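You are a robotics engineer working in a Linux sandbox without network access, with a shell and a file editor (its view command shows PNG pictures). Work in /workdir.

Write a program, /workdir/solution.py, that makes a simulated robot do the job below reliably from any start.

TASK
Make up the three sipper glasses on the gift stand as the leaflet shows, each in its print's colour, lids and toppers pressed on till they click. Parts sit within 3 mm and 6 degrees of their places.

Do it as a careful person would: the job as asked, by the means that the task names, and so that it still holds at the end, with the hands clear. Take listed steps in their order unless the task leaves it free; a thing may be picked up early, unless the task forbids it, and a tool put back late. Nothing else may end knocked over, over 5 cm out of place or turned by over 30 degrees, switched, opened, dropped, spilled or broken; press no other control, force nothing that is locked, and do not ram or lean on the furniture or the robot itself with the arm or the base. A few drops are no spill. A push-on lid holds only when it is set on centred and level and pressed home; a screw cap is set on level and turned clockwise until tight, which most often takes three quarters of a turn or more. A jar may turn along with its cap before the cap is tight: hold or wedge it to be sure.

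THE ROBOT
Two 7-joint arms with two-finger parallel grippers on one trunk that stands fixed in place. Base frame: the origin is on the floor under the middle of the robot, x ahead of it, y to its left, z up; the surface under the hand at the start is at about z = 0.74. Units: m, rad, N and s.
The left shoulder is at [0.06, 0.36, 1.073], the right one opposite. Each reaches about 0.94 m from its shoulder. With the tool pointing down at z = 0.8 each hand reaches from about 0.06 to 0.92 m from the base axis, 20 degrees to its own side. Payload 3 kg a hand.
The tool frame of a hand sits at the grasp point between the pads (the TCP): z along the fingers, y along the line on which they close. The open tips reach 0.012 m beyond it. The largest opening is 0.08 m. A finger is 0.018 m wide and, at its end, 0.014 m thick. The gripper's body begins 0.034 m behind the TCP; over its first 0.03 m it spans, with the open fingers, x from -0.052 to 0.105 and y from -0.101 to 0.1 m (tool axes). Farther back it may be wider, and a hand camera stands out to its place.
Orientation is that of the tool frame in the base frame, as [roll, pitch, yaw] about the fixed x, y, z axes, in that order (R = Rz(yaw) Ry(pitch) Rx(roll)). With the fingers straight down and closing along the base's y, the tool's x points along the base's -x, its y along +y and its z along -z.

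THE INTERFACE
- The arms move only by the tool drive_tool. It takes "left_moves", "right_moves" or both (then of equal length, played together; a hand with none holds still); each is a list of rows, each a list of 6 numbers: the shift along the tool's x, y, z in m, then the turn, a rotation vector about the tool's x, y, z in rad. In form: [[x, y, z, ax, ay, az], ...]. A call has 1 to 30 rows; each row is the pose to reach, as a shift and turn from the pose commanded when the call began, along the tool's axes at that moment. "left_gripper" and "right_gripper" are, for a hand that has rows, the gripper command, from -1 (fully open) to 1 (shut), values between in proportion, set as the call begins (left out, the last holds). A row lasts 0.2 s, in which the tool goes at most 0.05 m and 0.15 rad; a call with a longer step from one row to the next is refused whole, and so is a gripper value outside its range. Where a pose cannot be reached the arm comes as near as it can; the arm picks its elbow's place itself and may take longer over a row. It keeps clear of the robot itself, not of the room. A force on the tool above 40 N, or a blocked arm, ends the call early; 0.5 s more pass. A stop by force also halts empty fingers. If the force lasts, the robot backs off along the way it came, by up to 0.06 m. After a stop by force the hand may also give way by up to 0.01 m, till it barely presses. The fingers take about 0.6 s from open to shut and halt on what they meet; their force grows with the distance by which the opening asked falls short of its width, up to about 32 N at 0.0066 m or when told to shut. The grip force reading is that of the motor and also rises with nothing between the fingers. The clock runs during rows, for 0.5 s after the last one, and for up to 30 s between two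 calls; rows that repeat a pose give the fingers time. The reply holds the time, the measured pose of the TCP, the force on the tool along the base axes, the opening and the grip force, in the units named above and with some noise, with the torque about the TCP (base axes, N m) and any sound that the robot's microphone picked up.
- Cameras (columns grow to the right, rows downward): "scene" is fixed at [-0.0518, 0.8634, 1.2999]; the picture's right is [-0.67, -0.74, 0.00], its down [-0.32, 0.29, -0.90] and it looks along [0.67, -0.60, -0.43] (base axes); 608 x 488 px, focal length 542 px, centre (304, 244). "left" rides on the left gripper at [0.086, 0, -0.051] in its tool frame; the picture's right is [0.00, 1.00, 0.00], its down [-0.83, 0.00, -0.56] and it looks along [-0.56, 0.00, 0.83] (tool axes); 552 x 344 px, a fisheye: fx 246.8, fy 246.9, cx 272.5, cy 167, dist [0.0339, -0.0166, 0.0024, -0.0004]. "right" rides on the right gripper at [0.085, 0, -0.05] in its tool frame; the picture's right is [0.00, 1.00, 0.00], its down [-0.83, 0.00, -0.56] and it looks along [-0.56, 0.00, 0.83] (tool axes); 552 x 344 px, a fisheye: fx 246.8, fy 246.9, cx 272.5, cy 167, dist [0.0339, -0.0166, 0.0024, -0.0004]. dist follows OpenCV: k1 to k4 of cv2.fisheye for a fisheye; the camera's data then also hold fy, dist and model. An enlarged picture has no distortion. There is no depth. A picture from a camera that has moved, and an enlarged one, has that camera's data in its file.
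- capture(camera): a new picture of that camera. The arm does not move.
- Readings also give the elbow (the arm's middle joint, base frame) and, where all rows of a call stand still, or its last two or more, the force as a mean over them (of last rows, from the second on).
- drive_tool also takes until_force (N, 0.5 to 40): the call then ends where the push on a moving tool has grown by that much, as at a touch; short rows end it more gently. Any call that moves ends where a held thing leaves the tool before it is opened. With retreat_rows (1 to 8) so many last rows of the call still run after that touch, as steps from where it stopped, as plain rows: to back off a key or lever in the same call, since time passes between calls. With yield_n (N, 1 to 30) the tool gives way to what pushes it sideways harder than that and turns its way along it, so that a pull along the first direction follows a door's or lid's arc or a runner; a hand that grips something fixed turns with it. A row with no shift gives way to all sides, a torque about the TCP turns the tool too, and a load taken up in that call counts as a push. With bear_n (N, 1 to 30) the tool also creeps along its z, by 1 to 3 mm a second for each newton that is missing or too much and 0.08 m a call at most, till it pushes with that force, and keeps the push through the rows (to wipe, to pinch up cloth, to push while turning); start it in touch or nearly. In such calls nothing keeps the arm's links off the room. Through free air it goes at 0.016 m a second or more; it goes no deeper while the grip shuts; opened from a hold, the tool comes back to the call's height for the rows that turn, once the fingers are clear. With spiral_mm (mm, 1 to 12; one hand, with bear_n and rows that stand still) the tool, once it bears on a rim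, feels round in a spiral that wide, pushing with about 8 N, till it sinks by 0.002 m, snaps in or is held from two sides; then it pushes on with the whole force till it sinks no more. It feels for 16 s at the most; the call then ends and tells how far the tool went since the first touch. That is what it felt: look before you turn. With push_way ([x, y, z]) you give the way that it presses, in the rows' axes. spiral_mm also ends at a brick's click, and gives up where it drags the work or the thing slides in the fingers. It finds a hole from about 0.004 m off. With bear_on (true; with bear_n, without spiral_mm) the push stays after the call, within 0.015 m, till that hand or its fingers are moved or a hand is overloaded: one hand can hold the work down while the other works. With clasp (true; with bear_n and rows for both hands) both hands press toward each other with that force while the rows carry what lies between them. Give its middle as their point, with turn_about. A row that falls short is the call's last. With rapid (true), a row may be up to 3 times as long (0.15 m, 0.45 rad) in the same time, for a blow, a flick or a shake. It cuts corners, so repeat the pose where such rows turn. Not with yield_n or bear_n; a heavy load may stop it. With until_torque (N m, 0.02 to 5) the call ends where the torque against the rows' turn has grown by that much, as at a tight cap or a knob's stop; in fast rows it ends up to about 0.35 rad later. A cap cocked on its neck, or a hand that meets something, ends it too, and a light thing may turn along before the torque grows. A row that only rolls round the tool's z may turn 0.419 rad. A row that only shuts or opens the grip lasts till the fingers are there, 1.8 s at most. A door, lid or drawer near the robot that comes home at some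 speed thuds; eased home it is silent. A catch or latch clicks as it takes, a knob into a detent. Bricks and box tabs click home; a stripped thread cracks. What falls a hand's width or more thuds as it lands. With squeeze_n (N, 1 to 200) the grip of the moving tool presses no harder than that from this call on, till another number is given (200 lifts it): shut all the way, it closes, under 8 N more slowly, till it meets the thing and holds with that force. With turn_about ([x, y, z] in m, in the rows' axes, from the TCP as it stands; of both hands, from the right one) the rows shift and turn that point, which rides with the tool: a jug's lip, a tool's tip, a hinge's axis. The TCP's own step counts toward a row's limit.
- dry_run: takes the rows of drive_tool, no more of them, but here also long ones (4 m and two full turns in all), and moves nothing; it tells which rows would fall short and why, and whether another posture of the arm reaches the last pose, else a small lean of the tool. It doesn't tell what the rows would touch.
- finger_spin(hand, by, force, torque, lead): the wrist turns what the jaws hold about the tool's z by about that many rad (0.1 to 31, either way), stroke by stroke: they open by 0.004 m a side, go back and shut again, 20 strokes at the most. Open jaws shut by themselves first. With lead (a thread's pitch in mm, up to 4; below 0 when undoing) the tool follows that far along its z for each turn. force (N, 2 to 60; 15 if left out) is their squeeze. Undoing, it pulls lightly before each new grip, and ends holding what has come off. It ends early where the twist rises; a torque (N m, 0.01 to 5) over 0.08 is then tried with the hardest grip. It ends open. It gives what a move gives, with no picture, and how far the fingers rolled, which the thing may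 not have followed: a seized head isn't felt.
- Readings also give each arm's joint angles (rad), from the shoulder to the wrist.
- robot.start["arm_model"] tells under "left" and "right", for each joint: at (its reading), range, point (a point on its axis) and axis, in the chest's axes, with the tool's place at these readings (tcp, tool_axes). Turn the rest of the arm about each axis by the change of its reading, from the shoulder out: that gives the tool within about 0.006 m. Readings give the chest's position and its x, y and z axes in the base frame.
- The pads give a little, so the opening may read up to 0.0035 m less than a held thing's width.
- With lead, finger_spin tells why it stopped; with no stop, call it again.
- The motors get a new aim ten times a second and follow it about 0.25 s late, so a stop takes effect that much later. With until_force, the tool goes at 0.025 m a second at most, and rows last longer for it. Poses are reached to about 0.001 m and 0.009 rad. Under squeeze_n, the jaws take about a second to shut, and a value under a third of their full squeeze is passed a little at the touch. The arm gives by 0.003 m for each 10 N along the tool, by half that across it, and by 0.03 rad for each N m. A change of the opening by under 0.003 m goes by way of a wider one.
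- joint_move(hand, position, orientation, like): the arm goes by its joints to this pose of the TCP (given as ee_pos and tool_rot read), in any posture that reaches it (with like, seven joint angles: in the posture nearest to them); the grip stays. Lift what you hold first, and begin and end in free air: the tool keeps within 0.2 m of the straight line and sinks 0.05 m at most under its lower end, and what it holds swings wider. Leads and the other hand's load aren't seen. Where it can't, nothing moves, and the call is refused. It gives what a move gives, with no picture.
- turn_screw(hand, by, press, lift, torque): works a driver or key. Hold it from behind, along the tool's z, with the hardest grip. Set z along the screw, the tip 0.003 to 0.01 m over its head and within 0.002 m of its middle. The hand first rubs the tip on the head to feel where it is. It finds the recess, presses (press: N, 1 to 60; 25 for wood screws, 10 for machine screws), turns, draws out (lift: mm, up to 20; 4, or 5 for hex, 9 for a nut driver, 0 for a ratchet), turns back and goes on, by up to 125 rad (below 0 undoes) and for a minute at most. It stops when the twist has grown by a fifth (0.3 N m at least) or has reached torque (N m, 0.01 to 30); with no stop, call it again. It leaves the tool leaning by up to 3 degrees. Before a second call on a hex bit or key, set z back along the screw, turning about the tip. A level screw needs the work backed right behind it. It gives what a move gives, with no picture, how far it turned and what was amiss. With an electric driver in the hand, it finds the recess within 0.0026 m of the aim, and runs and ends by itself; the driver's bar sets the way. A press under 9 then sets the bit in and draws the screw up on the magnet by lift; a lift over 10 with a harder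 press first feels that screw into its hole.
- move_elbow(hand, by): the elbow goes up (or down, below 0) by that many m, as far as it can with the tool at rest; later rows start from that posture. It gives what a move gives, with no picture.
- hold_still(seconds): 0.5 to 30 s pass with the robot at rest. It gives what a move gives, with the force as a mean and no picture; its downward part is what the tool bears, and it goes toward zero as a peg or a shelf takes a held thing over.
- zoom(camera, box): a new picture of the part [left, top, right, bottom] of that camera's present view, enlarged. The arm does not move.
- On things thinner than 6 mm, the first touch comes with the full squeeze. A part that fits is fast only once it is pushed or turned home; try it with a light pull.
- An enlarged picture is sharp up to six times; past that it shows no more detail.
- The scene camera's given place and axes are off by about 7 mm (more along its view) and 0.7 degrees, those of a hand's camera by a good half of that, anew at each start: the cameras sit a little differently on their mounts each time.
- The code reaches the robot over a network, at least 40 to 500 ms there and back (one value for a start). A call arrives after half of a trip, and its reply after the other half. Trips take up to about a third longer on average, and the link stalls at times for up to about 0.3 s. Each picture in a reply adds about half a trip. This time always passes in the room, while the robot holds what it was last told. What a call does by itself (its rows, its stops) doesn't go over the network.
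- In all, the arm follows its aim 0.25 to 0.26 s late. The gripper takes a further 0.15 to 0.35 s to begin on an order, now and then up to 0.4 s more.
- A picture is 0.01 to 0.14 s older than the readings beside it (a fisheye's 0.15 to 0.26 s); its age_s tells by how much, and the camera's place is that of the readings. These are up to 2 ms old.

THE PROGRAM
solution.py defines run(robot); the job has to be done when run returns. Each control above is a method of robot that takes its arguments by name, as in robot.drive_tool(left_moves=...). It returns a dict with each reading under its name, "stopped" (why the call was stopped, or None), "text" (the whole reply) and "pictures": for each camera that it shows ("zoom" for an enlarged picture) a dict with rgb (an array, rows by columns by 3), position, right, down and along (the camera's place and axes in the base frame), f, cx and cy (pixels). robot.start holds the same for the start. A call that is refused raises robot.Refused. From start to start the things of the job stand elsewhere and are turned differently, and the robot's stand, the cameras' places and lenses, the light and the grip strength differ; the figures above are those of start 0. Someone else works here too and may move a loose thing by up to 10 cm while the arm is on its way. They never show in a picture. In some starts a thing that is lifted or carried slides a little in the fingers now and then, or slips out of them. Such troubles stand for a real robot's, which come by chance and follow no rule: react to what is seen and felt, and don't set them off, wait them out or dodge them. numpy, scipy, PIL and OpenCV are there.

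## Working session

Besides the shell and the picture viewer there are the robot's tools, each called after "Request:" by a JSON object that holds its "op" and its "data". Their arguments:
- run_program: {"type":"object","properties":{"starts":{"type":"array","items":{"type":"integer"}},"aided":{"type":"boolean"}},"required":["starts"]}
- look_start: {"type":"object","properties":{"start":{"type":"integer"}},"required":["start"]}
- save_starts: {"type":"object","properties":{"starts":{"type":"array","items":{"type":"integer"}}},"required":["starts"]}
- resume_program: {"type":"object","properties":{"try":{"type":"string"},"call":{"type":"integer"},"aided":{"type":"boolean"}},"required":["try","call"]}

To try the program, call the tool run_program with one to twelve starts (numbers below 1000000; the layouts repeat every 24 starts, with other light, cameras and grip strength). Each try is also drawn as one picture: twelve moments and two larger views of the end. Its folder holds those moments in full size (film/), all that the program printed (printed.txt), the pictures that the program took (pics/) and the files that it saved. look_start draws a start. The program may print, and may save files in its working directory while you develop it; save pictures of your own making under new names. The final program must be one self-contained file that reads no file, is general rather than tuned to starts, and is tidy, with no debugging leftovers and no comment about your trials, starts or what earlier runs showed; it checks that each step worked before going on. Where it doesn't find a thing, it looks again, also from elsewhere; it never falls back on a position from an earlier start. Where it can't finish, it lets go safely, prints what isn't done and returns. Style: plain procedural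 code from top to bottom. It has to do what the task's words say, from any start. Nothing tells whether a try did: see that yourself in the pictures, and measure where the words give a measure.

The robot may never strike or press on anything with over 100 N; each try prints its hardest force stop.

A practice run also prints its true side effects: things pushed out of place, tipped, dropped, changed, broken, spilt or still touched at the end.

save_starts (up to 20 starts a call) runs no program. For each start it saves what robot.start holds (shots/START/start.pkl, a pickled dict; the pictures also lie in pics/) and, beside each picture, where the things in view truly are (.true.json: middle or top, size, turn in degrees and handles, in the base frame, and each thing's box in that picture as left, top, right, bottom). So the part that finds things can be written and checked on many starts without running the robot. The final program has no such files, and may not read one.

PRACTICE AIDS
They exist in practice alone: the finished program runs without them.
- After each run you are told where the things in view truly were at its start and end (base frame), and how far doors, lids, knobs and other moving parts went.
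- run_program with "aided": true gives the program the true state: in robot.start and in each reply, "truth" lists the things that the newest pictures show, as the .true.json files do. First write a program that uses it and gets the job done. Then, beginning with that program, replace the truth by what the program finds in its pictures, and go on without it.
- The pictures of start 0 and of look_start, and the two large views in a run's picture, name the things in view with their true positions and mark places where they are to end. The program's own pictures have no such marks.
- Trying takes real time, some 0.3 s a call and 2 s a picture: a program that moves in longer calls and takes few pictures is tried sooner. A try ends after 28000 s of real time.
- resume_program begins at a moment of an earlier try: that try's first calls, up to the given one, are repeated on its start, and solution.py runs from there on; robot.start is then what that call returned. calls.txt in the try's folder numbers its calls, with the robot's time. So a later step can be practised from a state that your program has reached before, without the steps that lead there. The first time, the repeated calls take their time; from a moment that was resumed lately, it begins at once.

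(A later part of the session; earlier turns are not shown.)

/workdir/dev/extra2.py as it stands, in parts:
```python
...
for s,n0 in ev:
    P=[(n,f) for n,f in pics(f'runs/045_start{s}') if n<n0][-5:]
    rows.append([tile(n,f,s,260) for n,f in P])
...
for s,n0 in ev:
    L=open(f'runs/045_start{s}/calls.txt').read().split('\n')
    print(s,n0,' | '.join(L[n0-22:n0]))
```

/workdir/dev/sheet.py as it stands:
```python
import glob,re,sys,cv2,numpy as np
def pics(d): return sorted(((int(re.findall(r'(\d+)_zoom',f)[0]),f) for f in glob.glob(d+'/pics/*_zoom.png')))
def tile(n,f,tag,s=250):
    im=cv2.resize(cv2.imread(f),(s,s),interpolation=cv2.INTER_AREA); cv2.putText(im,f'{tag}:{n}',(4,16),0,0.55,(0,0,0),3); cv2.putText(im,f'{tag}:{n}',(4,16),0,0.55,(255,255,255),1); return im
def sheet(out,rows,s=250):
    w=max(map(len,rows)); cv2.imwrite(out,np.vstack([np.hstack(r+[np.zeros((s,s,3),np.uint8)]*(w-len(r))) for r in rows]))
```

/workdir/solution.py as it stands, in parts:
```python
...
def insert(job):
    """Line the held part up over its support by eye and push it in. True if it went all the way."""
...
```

View /workdir/dev/x1.png

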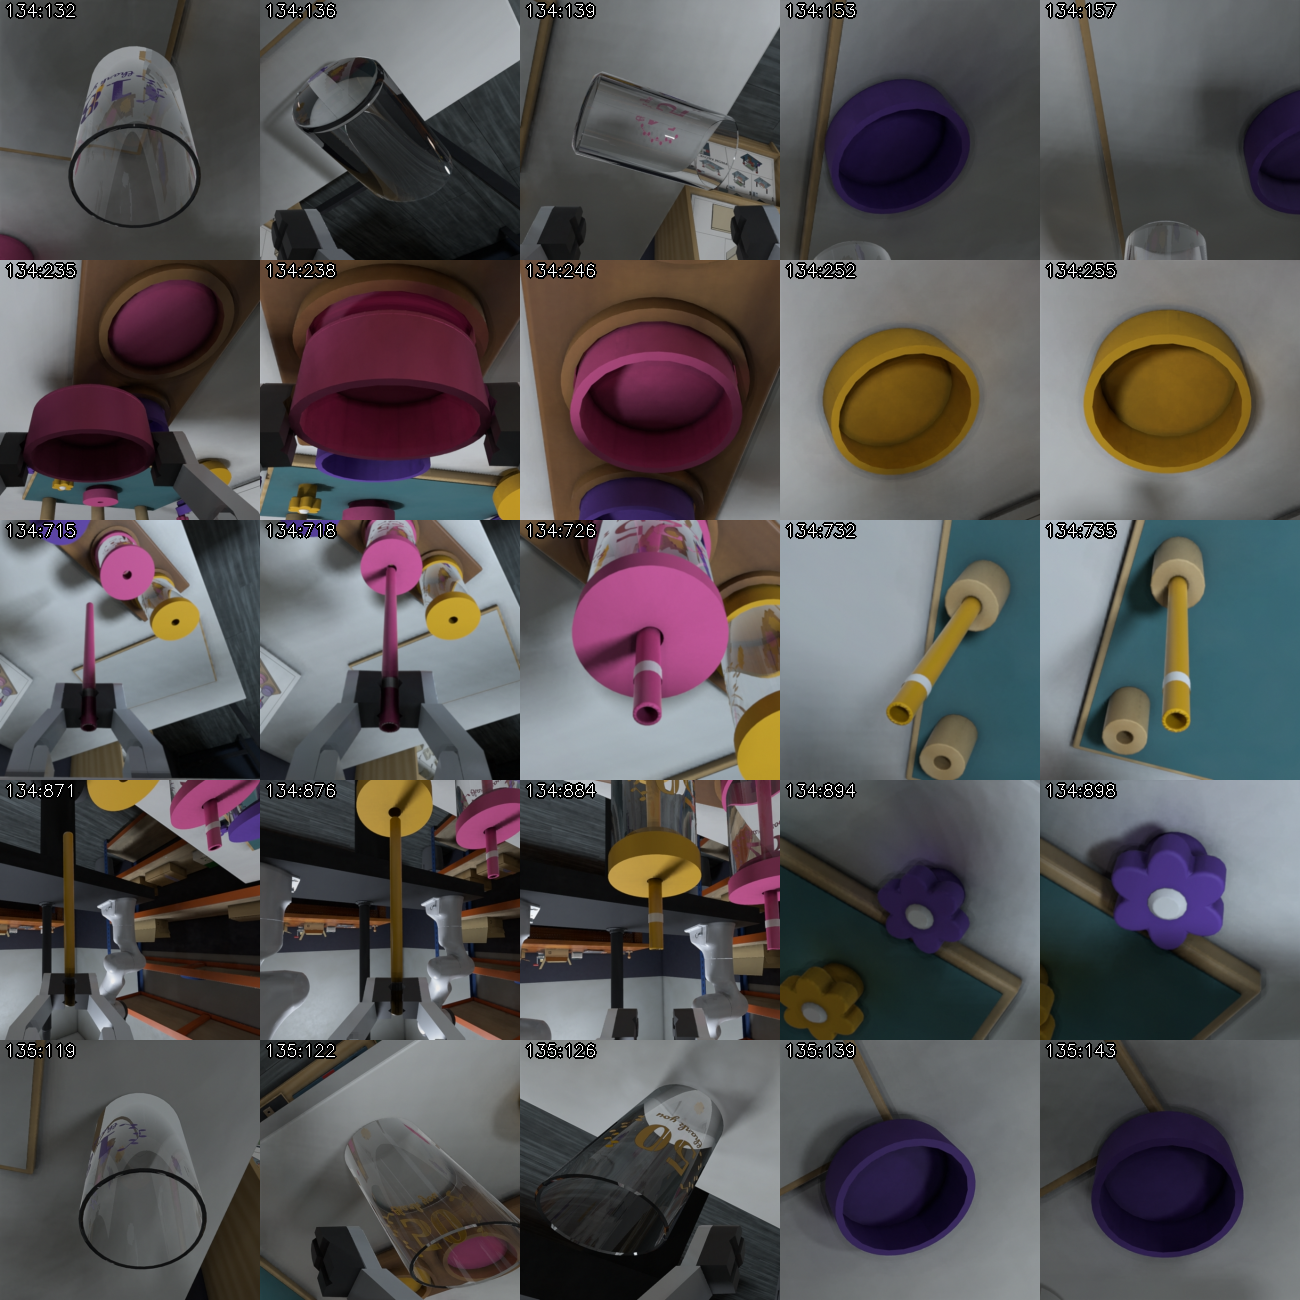

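View /workdir/dev/x2.png

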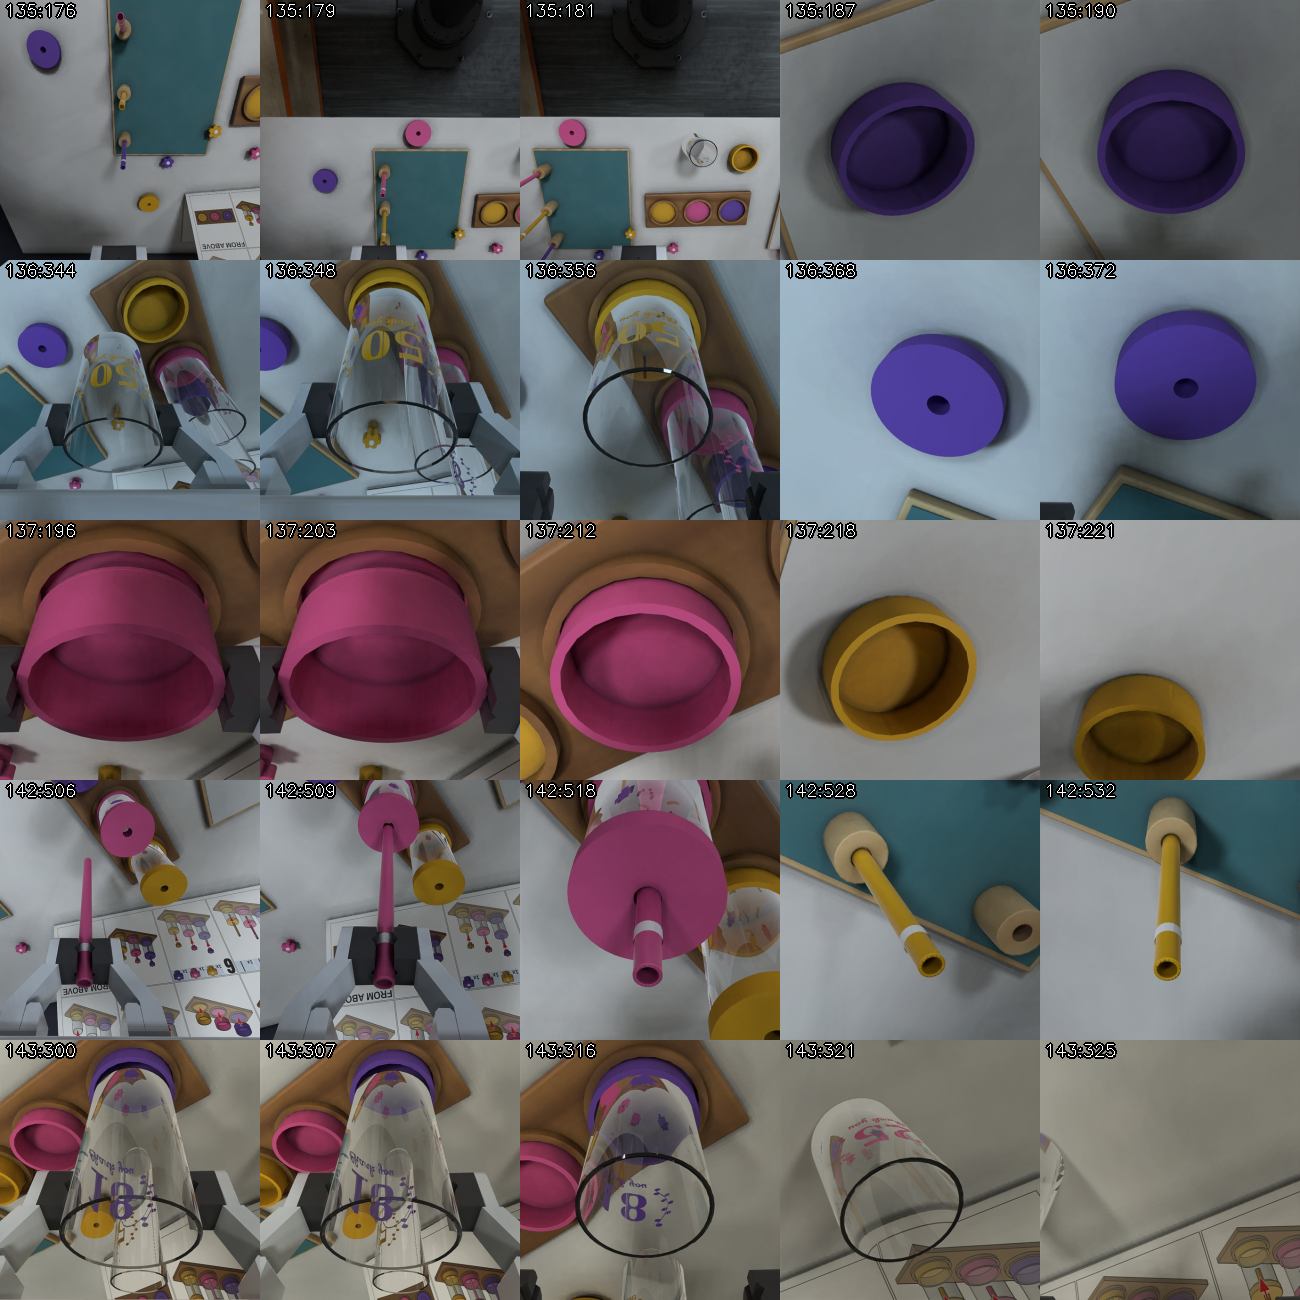

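```bash
cd /workdir; cat > dev/extra3.py <<'E'
import sys
sys.path.insert(0,'dev')
from sheet import *
ev=[(134,267),(134,751),(134,912),(135,157),(135,201),(136,382),(142,544)]
rows=[]
for s,n0 in ev:
    P=pics(f'runs/045_start{s}')
    i=[n for n,f in P].index(n0)
    L=[l for l in open(f'runs/045_start{s}/calls.txt').read().split('\n') if l]
    Z=[k for k,l in enumerate(L) if l.endswith('zoom')]
    assert len(Z)==len(P),(len(Z),len(P))
    print(s,n0,' | '.join(l for l in L[Z[i-1]:Z[i]+1] if 'dry_run' not in l))
    rows.append([tile(n,f,s,185) for n,f in P[i+10:i+17]])
sheet('dev/x3.png',rows,185)
E
python dev/extra3.py; grep -n "^def \|survey(" solution.py | sed -n 1,200p | grep -n -B1 "survey(" | head -40; cut -d' ' -f4 runs/045_start132/calls.txt | sort | uniq -c
```

```text
134 267 220 491.8 s zoom | 221 494.0 s drive_tool | 222 495.8 s drive_tool | 223 497.3 s drive_tool | 224 501.0 s drive_tool | 225 503.4 s drive_tool | 226 506.2 s drive_tool | 227 508.3 s drive_tool | 228 509.8 s drive_tool | 229 512.5 s drive_tool | 230 514.8 s drive_tool | 231 515.2 s zoom
134 751 682 1318.9 s zoom | 684 1321.7 s drive_tool | 685 1323.4 s drive_tool | 686 1324.9 s drive_tool | 687 1329.8 s drive_tool | 688 1331.7 s drive_tool | 690 1334.9 s drive_tool | 691 1336.8 s drive_tool | 692 1338.3 s drive_tool | 693 1340.4 s drive_tool | 694 1342.7 s joint_move | 695 1345.8 s drive_tool | 696 1349.3 s drive_tool | 697 1349.7 s zoom
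134 912 842 1567.9 s zoom | 843 1571.3 s drive_tool | 844 1573.0 s drive_tool | 845 1574.5 s drive_tool | 846 1577.6 s drive_tool | 847 1579.5 s drive_tool | 848 1582.3 s drive_tool | 849 1584.2 s drive_tool | 850 1585.7 s drive_tool | 851 1588.0 s drive_tool | 852 1590.3 s joint_move | 853 1593.5 s drive_tool | 854 1597.0 s drive_tool | 855 1597.4 s zoom
135 157 117 251.6 s zoom | 120 256.4 s drive_tool | 121 257.8 s drive_tool | 122 259.2 s drive_tool | 123 265.1 s drive_tool | 124 266.9 s drive_tool | 125 270.2 s drive_tool | 126 272.3 s drive_tool | 127 273.7 s drive_tool | 128 276.3 s drive_tool | 129 278.8 s drive_tool | 130 279.1 s zoom
135 201 159 353.5 s zoom | 160 355.6 s drive_tool | 161 357.2 s drive_tool | 162 358.7 s drive_tool | 163 362.1 s drive_tool | 164 364.2 s drive_tool | 165 366.2 s drive_tool | 166 367.6 s drive_tool | 167 370.4 s drive_tool | 168 372.9 s drive_tool | 169 373.2 s zoom
136 382 335 509.5 s zoom | 336 511.5 s drive_tool | 337 512.9 s drive_tool | 338 514.0 s drive_tool | 339 517.4 s drive_tool | 340 519.2 s drive_tool | 341 521.0 s drive_tool | 342 522.1 s drive_tool | 343 524.7 s drive_tool | 344 527.3 s drive_tool | 345 527.3 s zoom
142 544 486 776.7 s zoom | 488 778.9 s drive_tool | 489 780.1 s drive_tool | 490 781.4 s drive_tool | 491 786.0 s drive_tool | 492 787.7 s drive_tool | 493 789.7 s drive_tool | 494 791.3 s drive_tool | 495 792.6 s drive_tool | 496 794.6 s drive_tool | 497 797.1 s drive_tool | 498 797.2 s zoom
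125-1246:def travel(hand, goal, gap=None, held=None):
126:1277:def survey(shift):
--
144-1508:def look_around():
145:1511:        pictures = survey(shift)
    470 drive_tool
    501 dry_run
     25 joint_move
      4 move_elbow
    133 zoom
```

View /workdir/dev/x3.png

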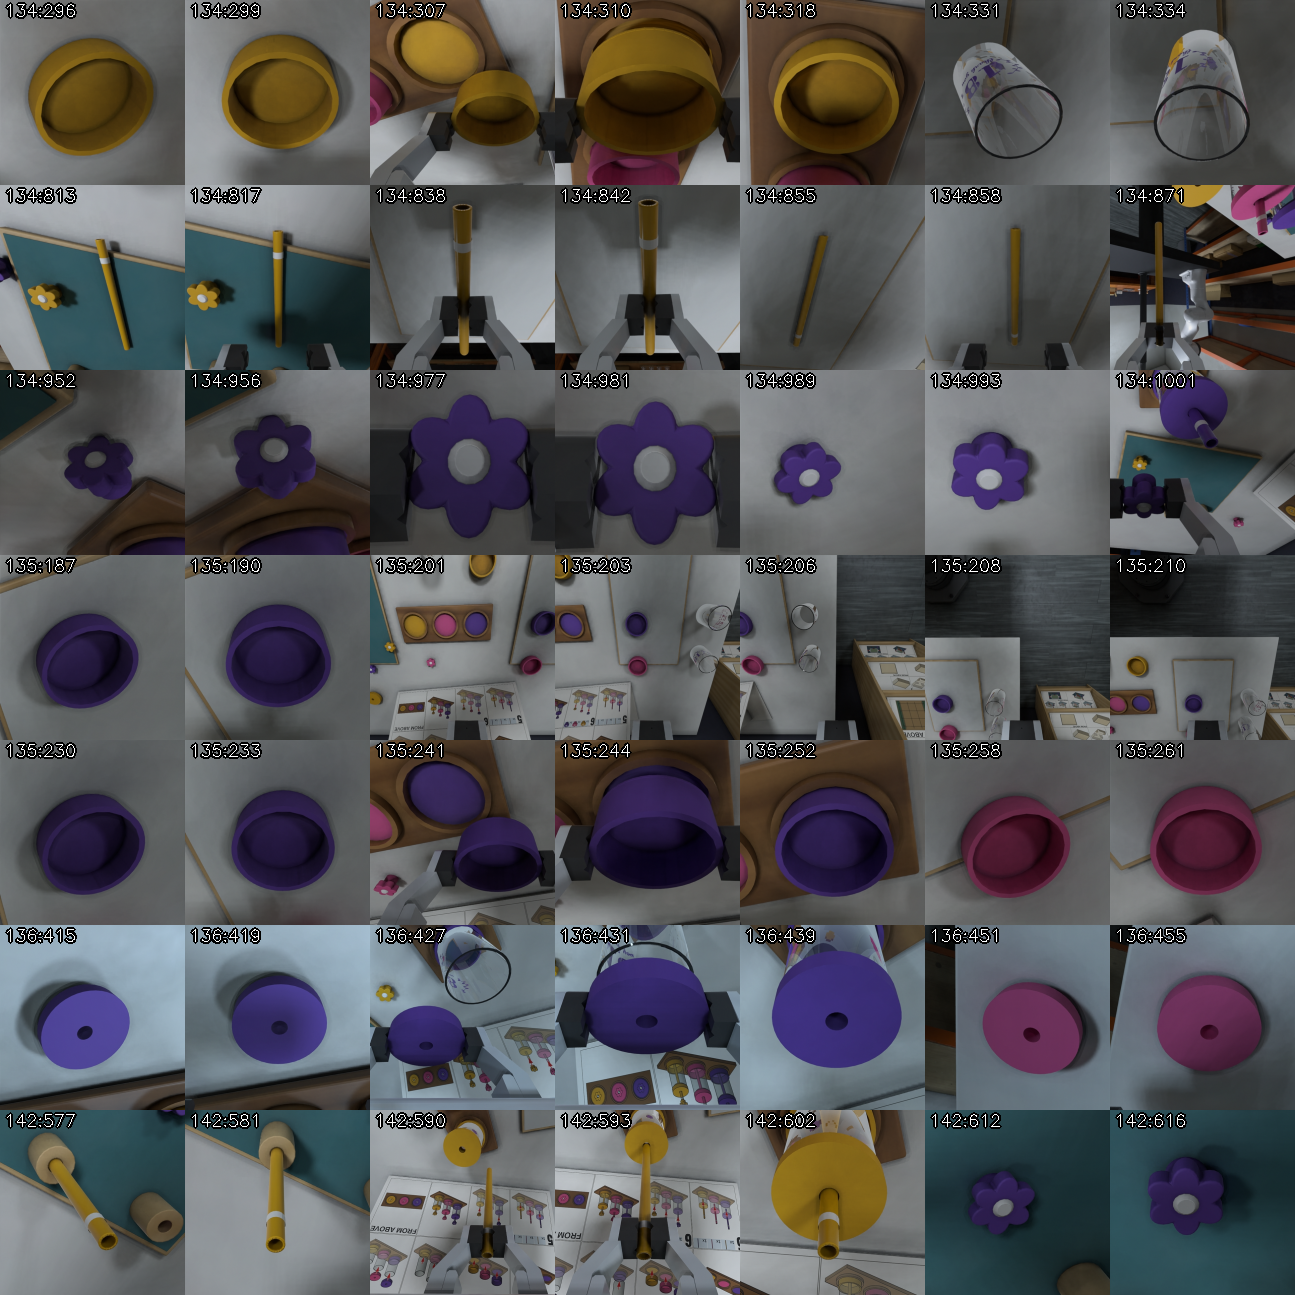

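```bash
cd /workdir; sed -n 1640,1805p solution.py
```

```text
    state["heard"] = ""
    line_up(hand, held["p"] - half_height(held["kind"]) * held["R"][:, 2],
            goal["mouth"] + nudge * np.cross(measured(hand)[1][:, 1], UP))
    touched = lower(hand, short() + 0.006, 3)
    if held["kind"] not in CLICKING:
        return touched and abs(short()) < 0.0035
    if "snap" not in state["heard"] and short() < DEPTHS[goal["on"][0]] - 0.002:
        lower(hand, short() + 0.008, 15)
    return "snap" in state["heard"]


def hover(job, beside):
    """Hold the part just over its seat, or beside that, and take a picture of both. None if that fails."""
    hand, held, points = job["hand"], job["held"], obstacles(job["key"])
    pose = best_put(hand, held, job["goal"], points)[1]
    if pose is None:
        return None
    p, R = raised(pose, DEPTHS[job["goal"]["on"][0]] + 0.006)
    now = measured(hand)
    if np.linalg.norm((p - now[0])[:2]) < 0.02:
        move(hand, [raised(now, max(0, p[2] - now[0][2]))])
    if beside:
        views = [lifted(hand, (p + R @ [-0.03, side, 0], R), finger_gap(hand), points, held) for side in (0.04, -0.04)]
        p, R = within_reach(hand, *min(views, key=lambda view: view[0][2] + stretch(hand, *view) / 10))
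    arrived = move(hand, [(p, R)]) if is_near(measured(hand), (p, R), 0.02, 9) else travel(hand, (p, R), held=held)
    return look_at_held(job, [job["goal"]["mouth"] + 0.03 * circle(8)]) if arrived and holds(job) else None


def insert(job):
    """Line the held part up over its support by eye and push it in. True if it went all the way."""
    pictures = []
    for nudge in TRIES:
        picture = hover(job, beside=nudge is None)
        if picture is None:
            return False
        pictures = [picture] if nudge is None else [pictures[0], picture]
        # A straw's tip does not show well against the lid of its own colour.
        skip_grip = nudge is not None and job["key"][0] == "straw"
        if not ((skip_grip or check_grip(job, picture)) and find_support(job, pictures)):
            return False
        if nudge is not None and tilt(carried(measured(job["hand"]), job["held"])) < 2 and push_in(job, nudge / 1000):
            state["things"][job["key"]] = job["goal"]
            return holds(job)
    return False


def deliver(job):
    return insert(job) if "on" in job["goal"] else set_down(job)


def put_aside(job):
    """Set a part that did not get to its place, and is still held, down on a free spot or where it was."""
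    part = state["things"][job["key"]]
    places = [rest for _, rest in sorted(rests(job["key"], obstacles(job["key"])), key=lambda rest: rest[0])]
    for job["goal"] in places + [dict(thing(*job["key"], part["p"], part["R"]), yaw_step=15, settled=tilt(part))]:
        if not holds(job) or deliver(job):
            return
    lower(job["hand"], measured(job["hand"])[0][2] - TABLE, 2.5)


def sits_right(job):
    """Look whether the part that was just let go sits on its place. One that has clicked on is not pulled off."""
    hand, key, goal = job["hand"], job["key"], job["goal"]
    distance, degrees = (0.015, 30) if key[0] in CLICKING else (0.004, 5)

    def at_home(part):
        return part["score"] > FOUND and np.linalg.norm(part["p"] - goal["p"]) < distance and tilt(part) < degrees

    move(hand, [raised(measured(hand), 0.02)])
    picture = develop(zoom_on(hand, surface(goal)[::9], 0.015))
    seen = track([picture], goal, [([goal], grid(0.008, 0.001))], [2, 2, 1, 3, 3, 3], around(goal, others(key)))
    if not at_home(seen):
        seen = examine(hand, goal, measured(hand)[1], others(key))[0]
    state["things"][key] = seen or goal
    return at_home(seen) if seen else key[0] in CLICKING


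def measure_topper(hand, key, R):
    """Measure a topper that is on. Gives its place over the middle of its pocket, or None if either doesn't show."""
    guess, boot = home(key), ("boot", key[1])
    pictures = look_at(hand, guess, near_views(hand, guess, R), [home(boot)["mouth"] + 0.02 * circle(8)])
    if len(pictures) < 2:
        return None
    stand, shifts = state["things"][STAND], cube(0.008, 0.001)
    stand = track(pictures, stand, [([stand], shifts)], [3, 3, 2, 0.2, 0.2, 1], around(stand, others(STAND)))
    rolled = [dict(guess, R=turn(UP * roll) @ guess["R"]) for roll in np.radians(range(-20, 31, 10))]
    topper = track(pictures, guess, [(rolled, shifts)], [3, 3, 2, 3, 3, 3], around(guess, others(key)))
    off = (topper["p"] - seated(boot, STAND, stand)["mouth"]) * [1, 1, 0]
    if min(stand["score"], topper["score"]) < FOUND or np.linalg.norm(off) > MOST_PLAY:
        return None
    state["things"][key] = topper
    return dict(guess, p=topper["p"] - off, yaw_step=360)


def centre_topper(hand, key):
    """Where the parts' play has added up, take the topper again and draw it upright. True once it is in its place."""
    ahead = heading(state["things"][key]["p"] - shoulder(hand))
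    for yaw, limit in ((0, 0.002), (0.6, 0.002), (-0.6, 0.0025), (0, 0.003)):
        goal = measure_topper(hand, key, tool(ahead + yaw))
        if goal is None:
            continue
        topper = state["things"][key]
        if is_near((topper["p"], topper["R"]), (goal["p"], goal["R"]), limit, 4.5):
            return True
        for job in list(moves(topper, [(0, goal)], [hand], obstacles(key)))[-1:]:
            if grip(job) and move(hand, [raised(next(put_poses(job["held"], goal)), 0.003)]):
                line_up(hand, job["held"]["p"], goal["p"])
            let_go(job)
    return False


def bring(key, early=False):
    """Take one part to its place, or if it is early for that, to a free spot. True when it is there."""
    state.update(failed=[], detours=0)
    for _ in range(4 if early else 14):
        park(*HANDS)
        blocker = in_the_way(key)
        job = state["job"] = approach(blocker or key, early or bool(blocker))
        if job:
            gripped = grip(job)
            arrived = gripped and deliver(job)
            if gripped and not arrived:
                put_aside(job)
            let_go(job)
            if arrived and not blocker and (early or job["goal"].get("on") == home(key)["on"] and sits_right(job)):
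                return True
            if arrived:
                state["detours"] += 1
                continue
            state["failed"].append(job["put"] if gripped else job["pose"])
        if not look_around():
            return False
    return False


def make_up_glasses():
    """The leaflet's steps in their order; a part that a step would box in is moved out of the way before it."""
    for number, key in enumerate(ORDER):
        if key[1] == COLOURS[0]:
            for later in ORDER[number + 1:]:
                park(*HANDS)
                if boxed_in(later) and not bring(later, early=True) and not all_found():
                    return
        if not bring(key):
            return
        state["done"].add(key)
        if key[0] == "topper" and not centre_topper(state["job"]["hand"], key):
            print(f"Not done: the {key[1]} topper is on, but was not seen to stand within 3 mm of its place.")


def run(machine):
    begin(machine)
    state.update(things={}, done=set(), failed=[], detours=0, job=None, mats=np.zeros(CELLS.shape[:2]))
    try:
        if look_around():
            make_up_glasses()
    except robot.Refused as refusal:
        print(f"The robot refused a call: {refusal}")
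        if state["job"] and "held" in state["job"]:
            put_aside(state["job"])
            let_go(state["job"])
    park(*HANDS)
    for kind, colour in ORDER:
        if (kind, colour) not in state["done"]:
            print(f"Not done: the {colour} {kind} is not in its place.")
```

```bash
cd /workdir; awk '/^def grip\(/,/^def look_at_held/' solution.py | head -70; awk '/^def holds\(/,/^$/' solution.py; awk '/^def let_go\(/,/^def [a-k,m-z]/' solution.py | head -24
python - <<'E'
import sys
sys.path.insert(0,'dev')
from sheet import *
for s,n0 in [(134,307),(135,241),(136,427),(142,590)]:
    P=pics(f'runs/045_start{s}')
    i=[n for n,f in P].index(n0)
    L=[l for l in open(f'runs/045_start{s}/calls.txt').read().split('\n') if l]
    Z=[k for k,l in enumerate(L) if l.endswith('zoom')]
    print(s,n0,' | '.join(l for l in L[Z[i-1]:Z[i]+1] if 'dry_run' not in l))
E
```

```text
def grip(job):
    """Come down on the part and shut the fingers. True if they hold it; the job then tells how."""
    hand, pose, part = job["hand"], job["pose"], state["things"][job["key"]]
    gap = GRIPS[part["kind"]][2] + SPARE
    above = backed(pose, surface(part)[:, 2].max() - hand_corners(pose, gap)[:6, :, 2].min() + 0.008)
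    if not (travel(hand, above, gap) and move(hand, [above])):
        return False
    if lower(hand, measured(hand)[0][2] - pose[0][2], 3, backed):
        move(hand, [backed(measured(hand), 0.001)])
    if measured(hand)[0][2] < pose[0][2] + 0.004:
        set_fingers(hand, 0)
    held = job["held"] = in_hand(measured(hand), part)
    held["p"][1] = 0
    held["R"] = turn(shortest_turn(held["R"][:, 2], held["R"][:, 2] * [1, 0, 1])) @ held["R"]
    return holds(job)


def look_at_held(job, also=()):
def holds(job):
    return abs(finger_gap(job["hand"]) - GRIPS[job["key"][0]][2] + 0.001) < 0.0035

def let_go(job):
    """Open the fingers and rise straight off the part."""
    set_fingers(job["hand"], GRIPS[job["key"][0]][2] + SPARE)
    move(job["hand"], [backed(measured(job["hand"]), 0.035)])


def approach(key, early):
134 307 261 594.1 s zoom | 262 596.4 s drive_tool | 263 598.1 s drive_tool | 264 599.6 s drive_tool | 265 603.3 s drive_tool | 266 605.4 s drive_tool | 267 608.4 s drive_tool | 268 608.8 s zoom
135 241 198 446.1 s zoom | 199 448.2 s drive_tool | 200 449.9 s drive_tool | 201 451.3 s drive_tool | 202 455.0 s drive_tool | 203 456.8 s drive_tool | 204 459.4 s drive_tool | 205 459.7 s zoom
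136 427 380 592.0 s zoom | 382 594.0 s drive_tool | 383 595.3 s drive_tool | 384 596.5 s drive_tool | 385 600.0 s drive_tool | 386 601.6 s drive_tool | 387 605.9 s drive_tool | 388 605.9 s zoom
142 590 533 863.5 s zoom | 535 865.5 s drive_tool | 536 866.7 s drive_tool | 537 868.0 s drive_tool | 538 872.6 s drive_tool | 539 874.3 s drive_tool | 540 880.0 s drive_tool | 541 881.2 s drive_tool | 542 881.4 s zoom
```

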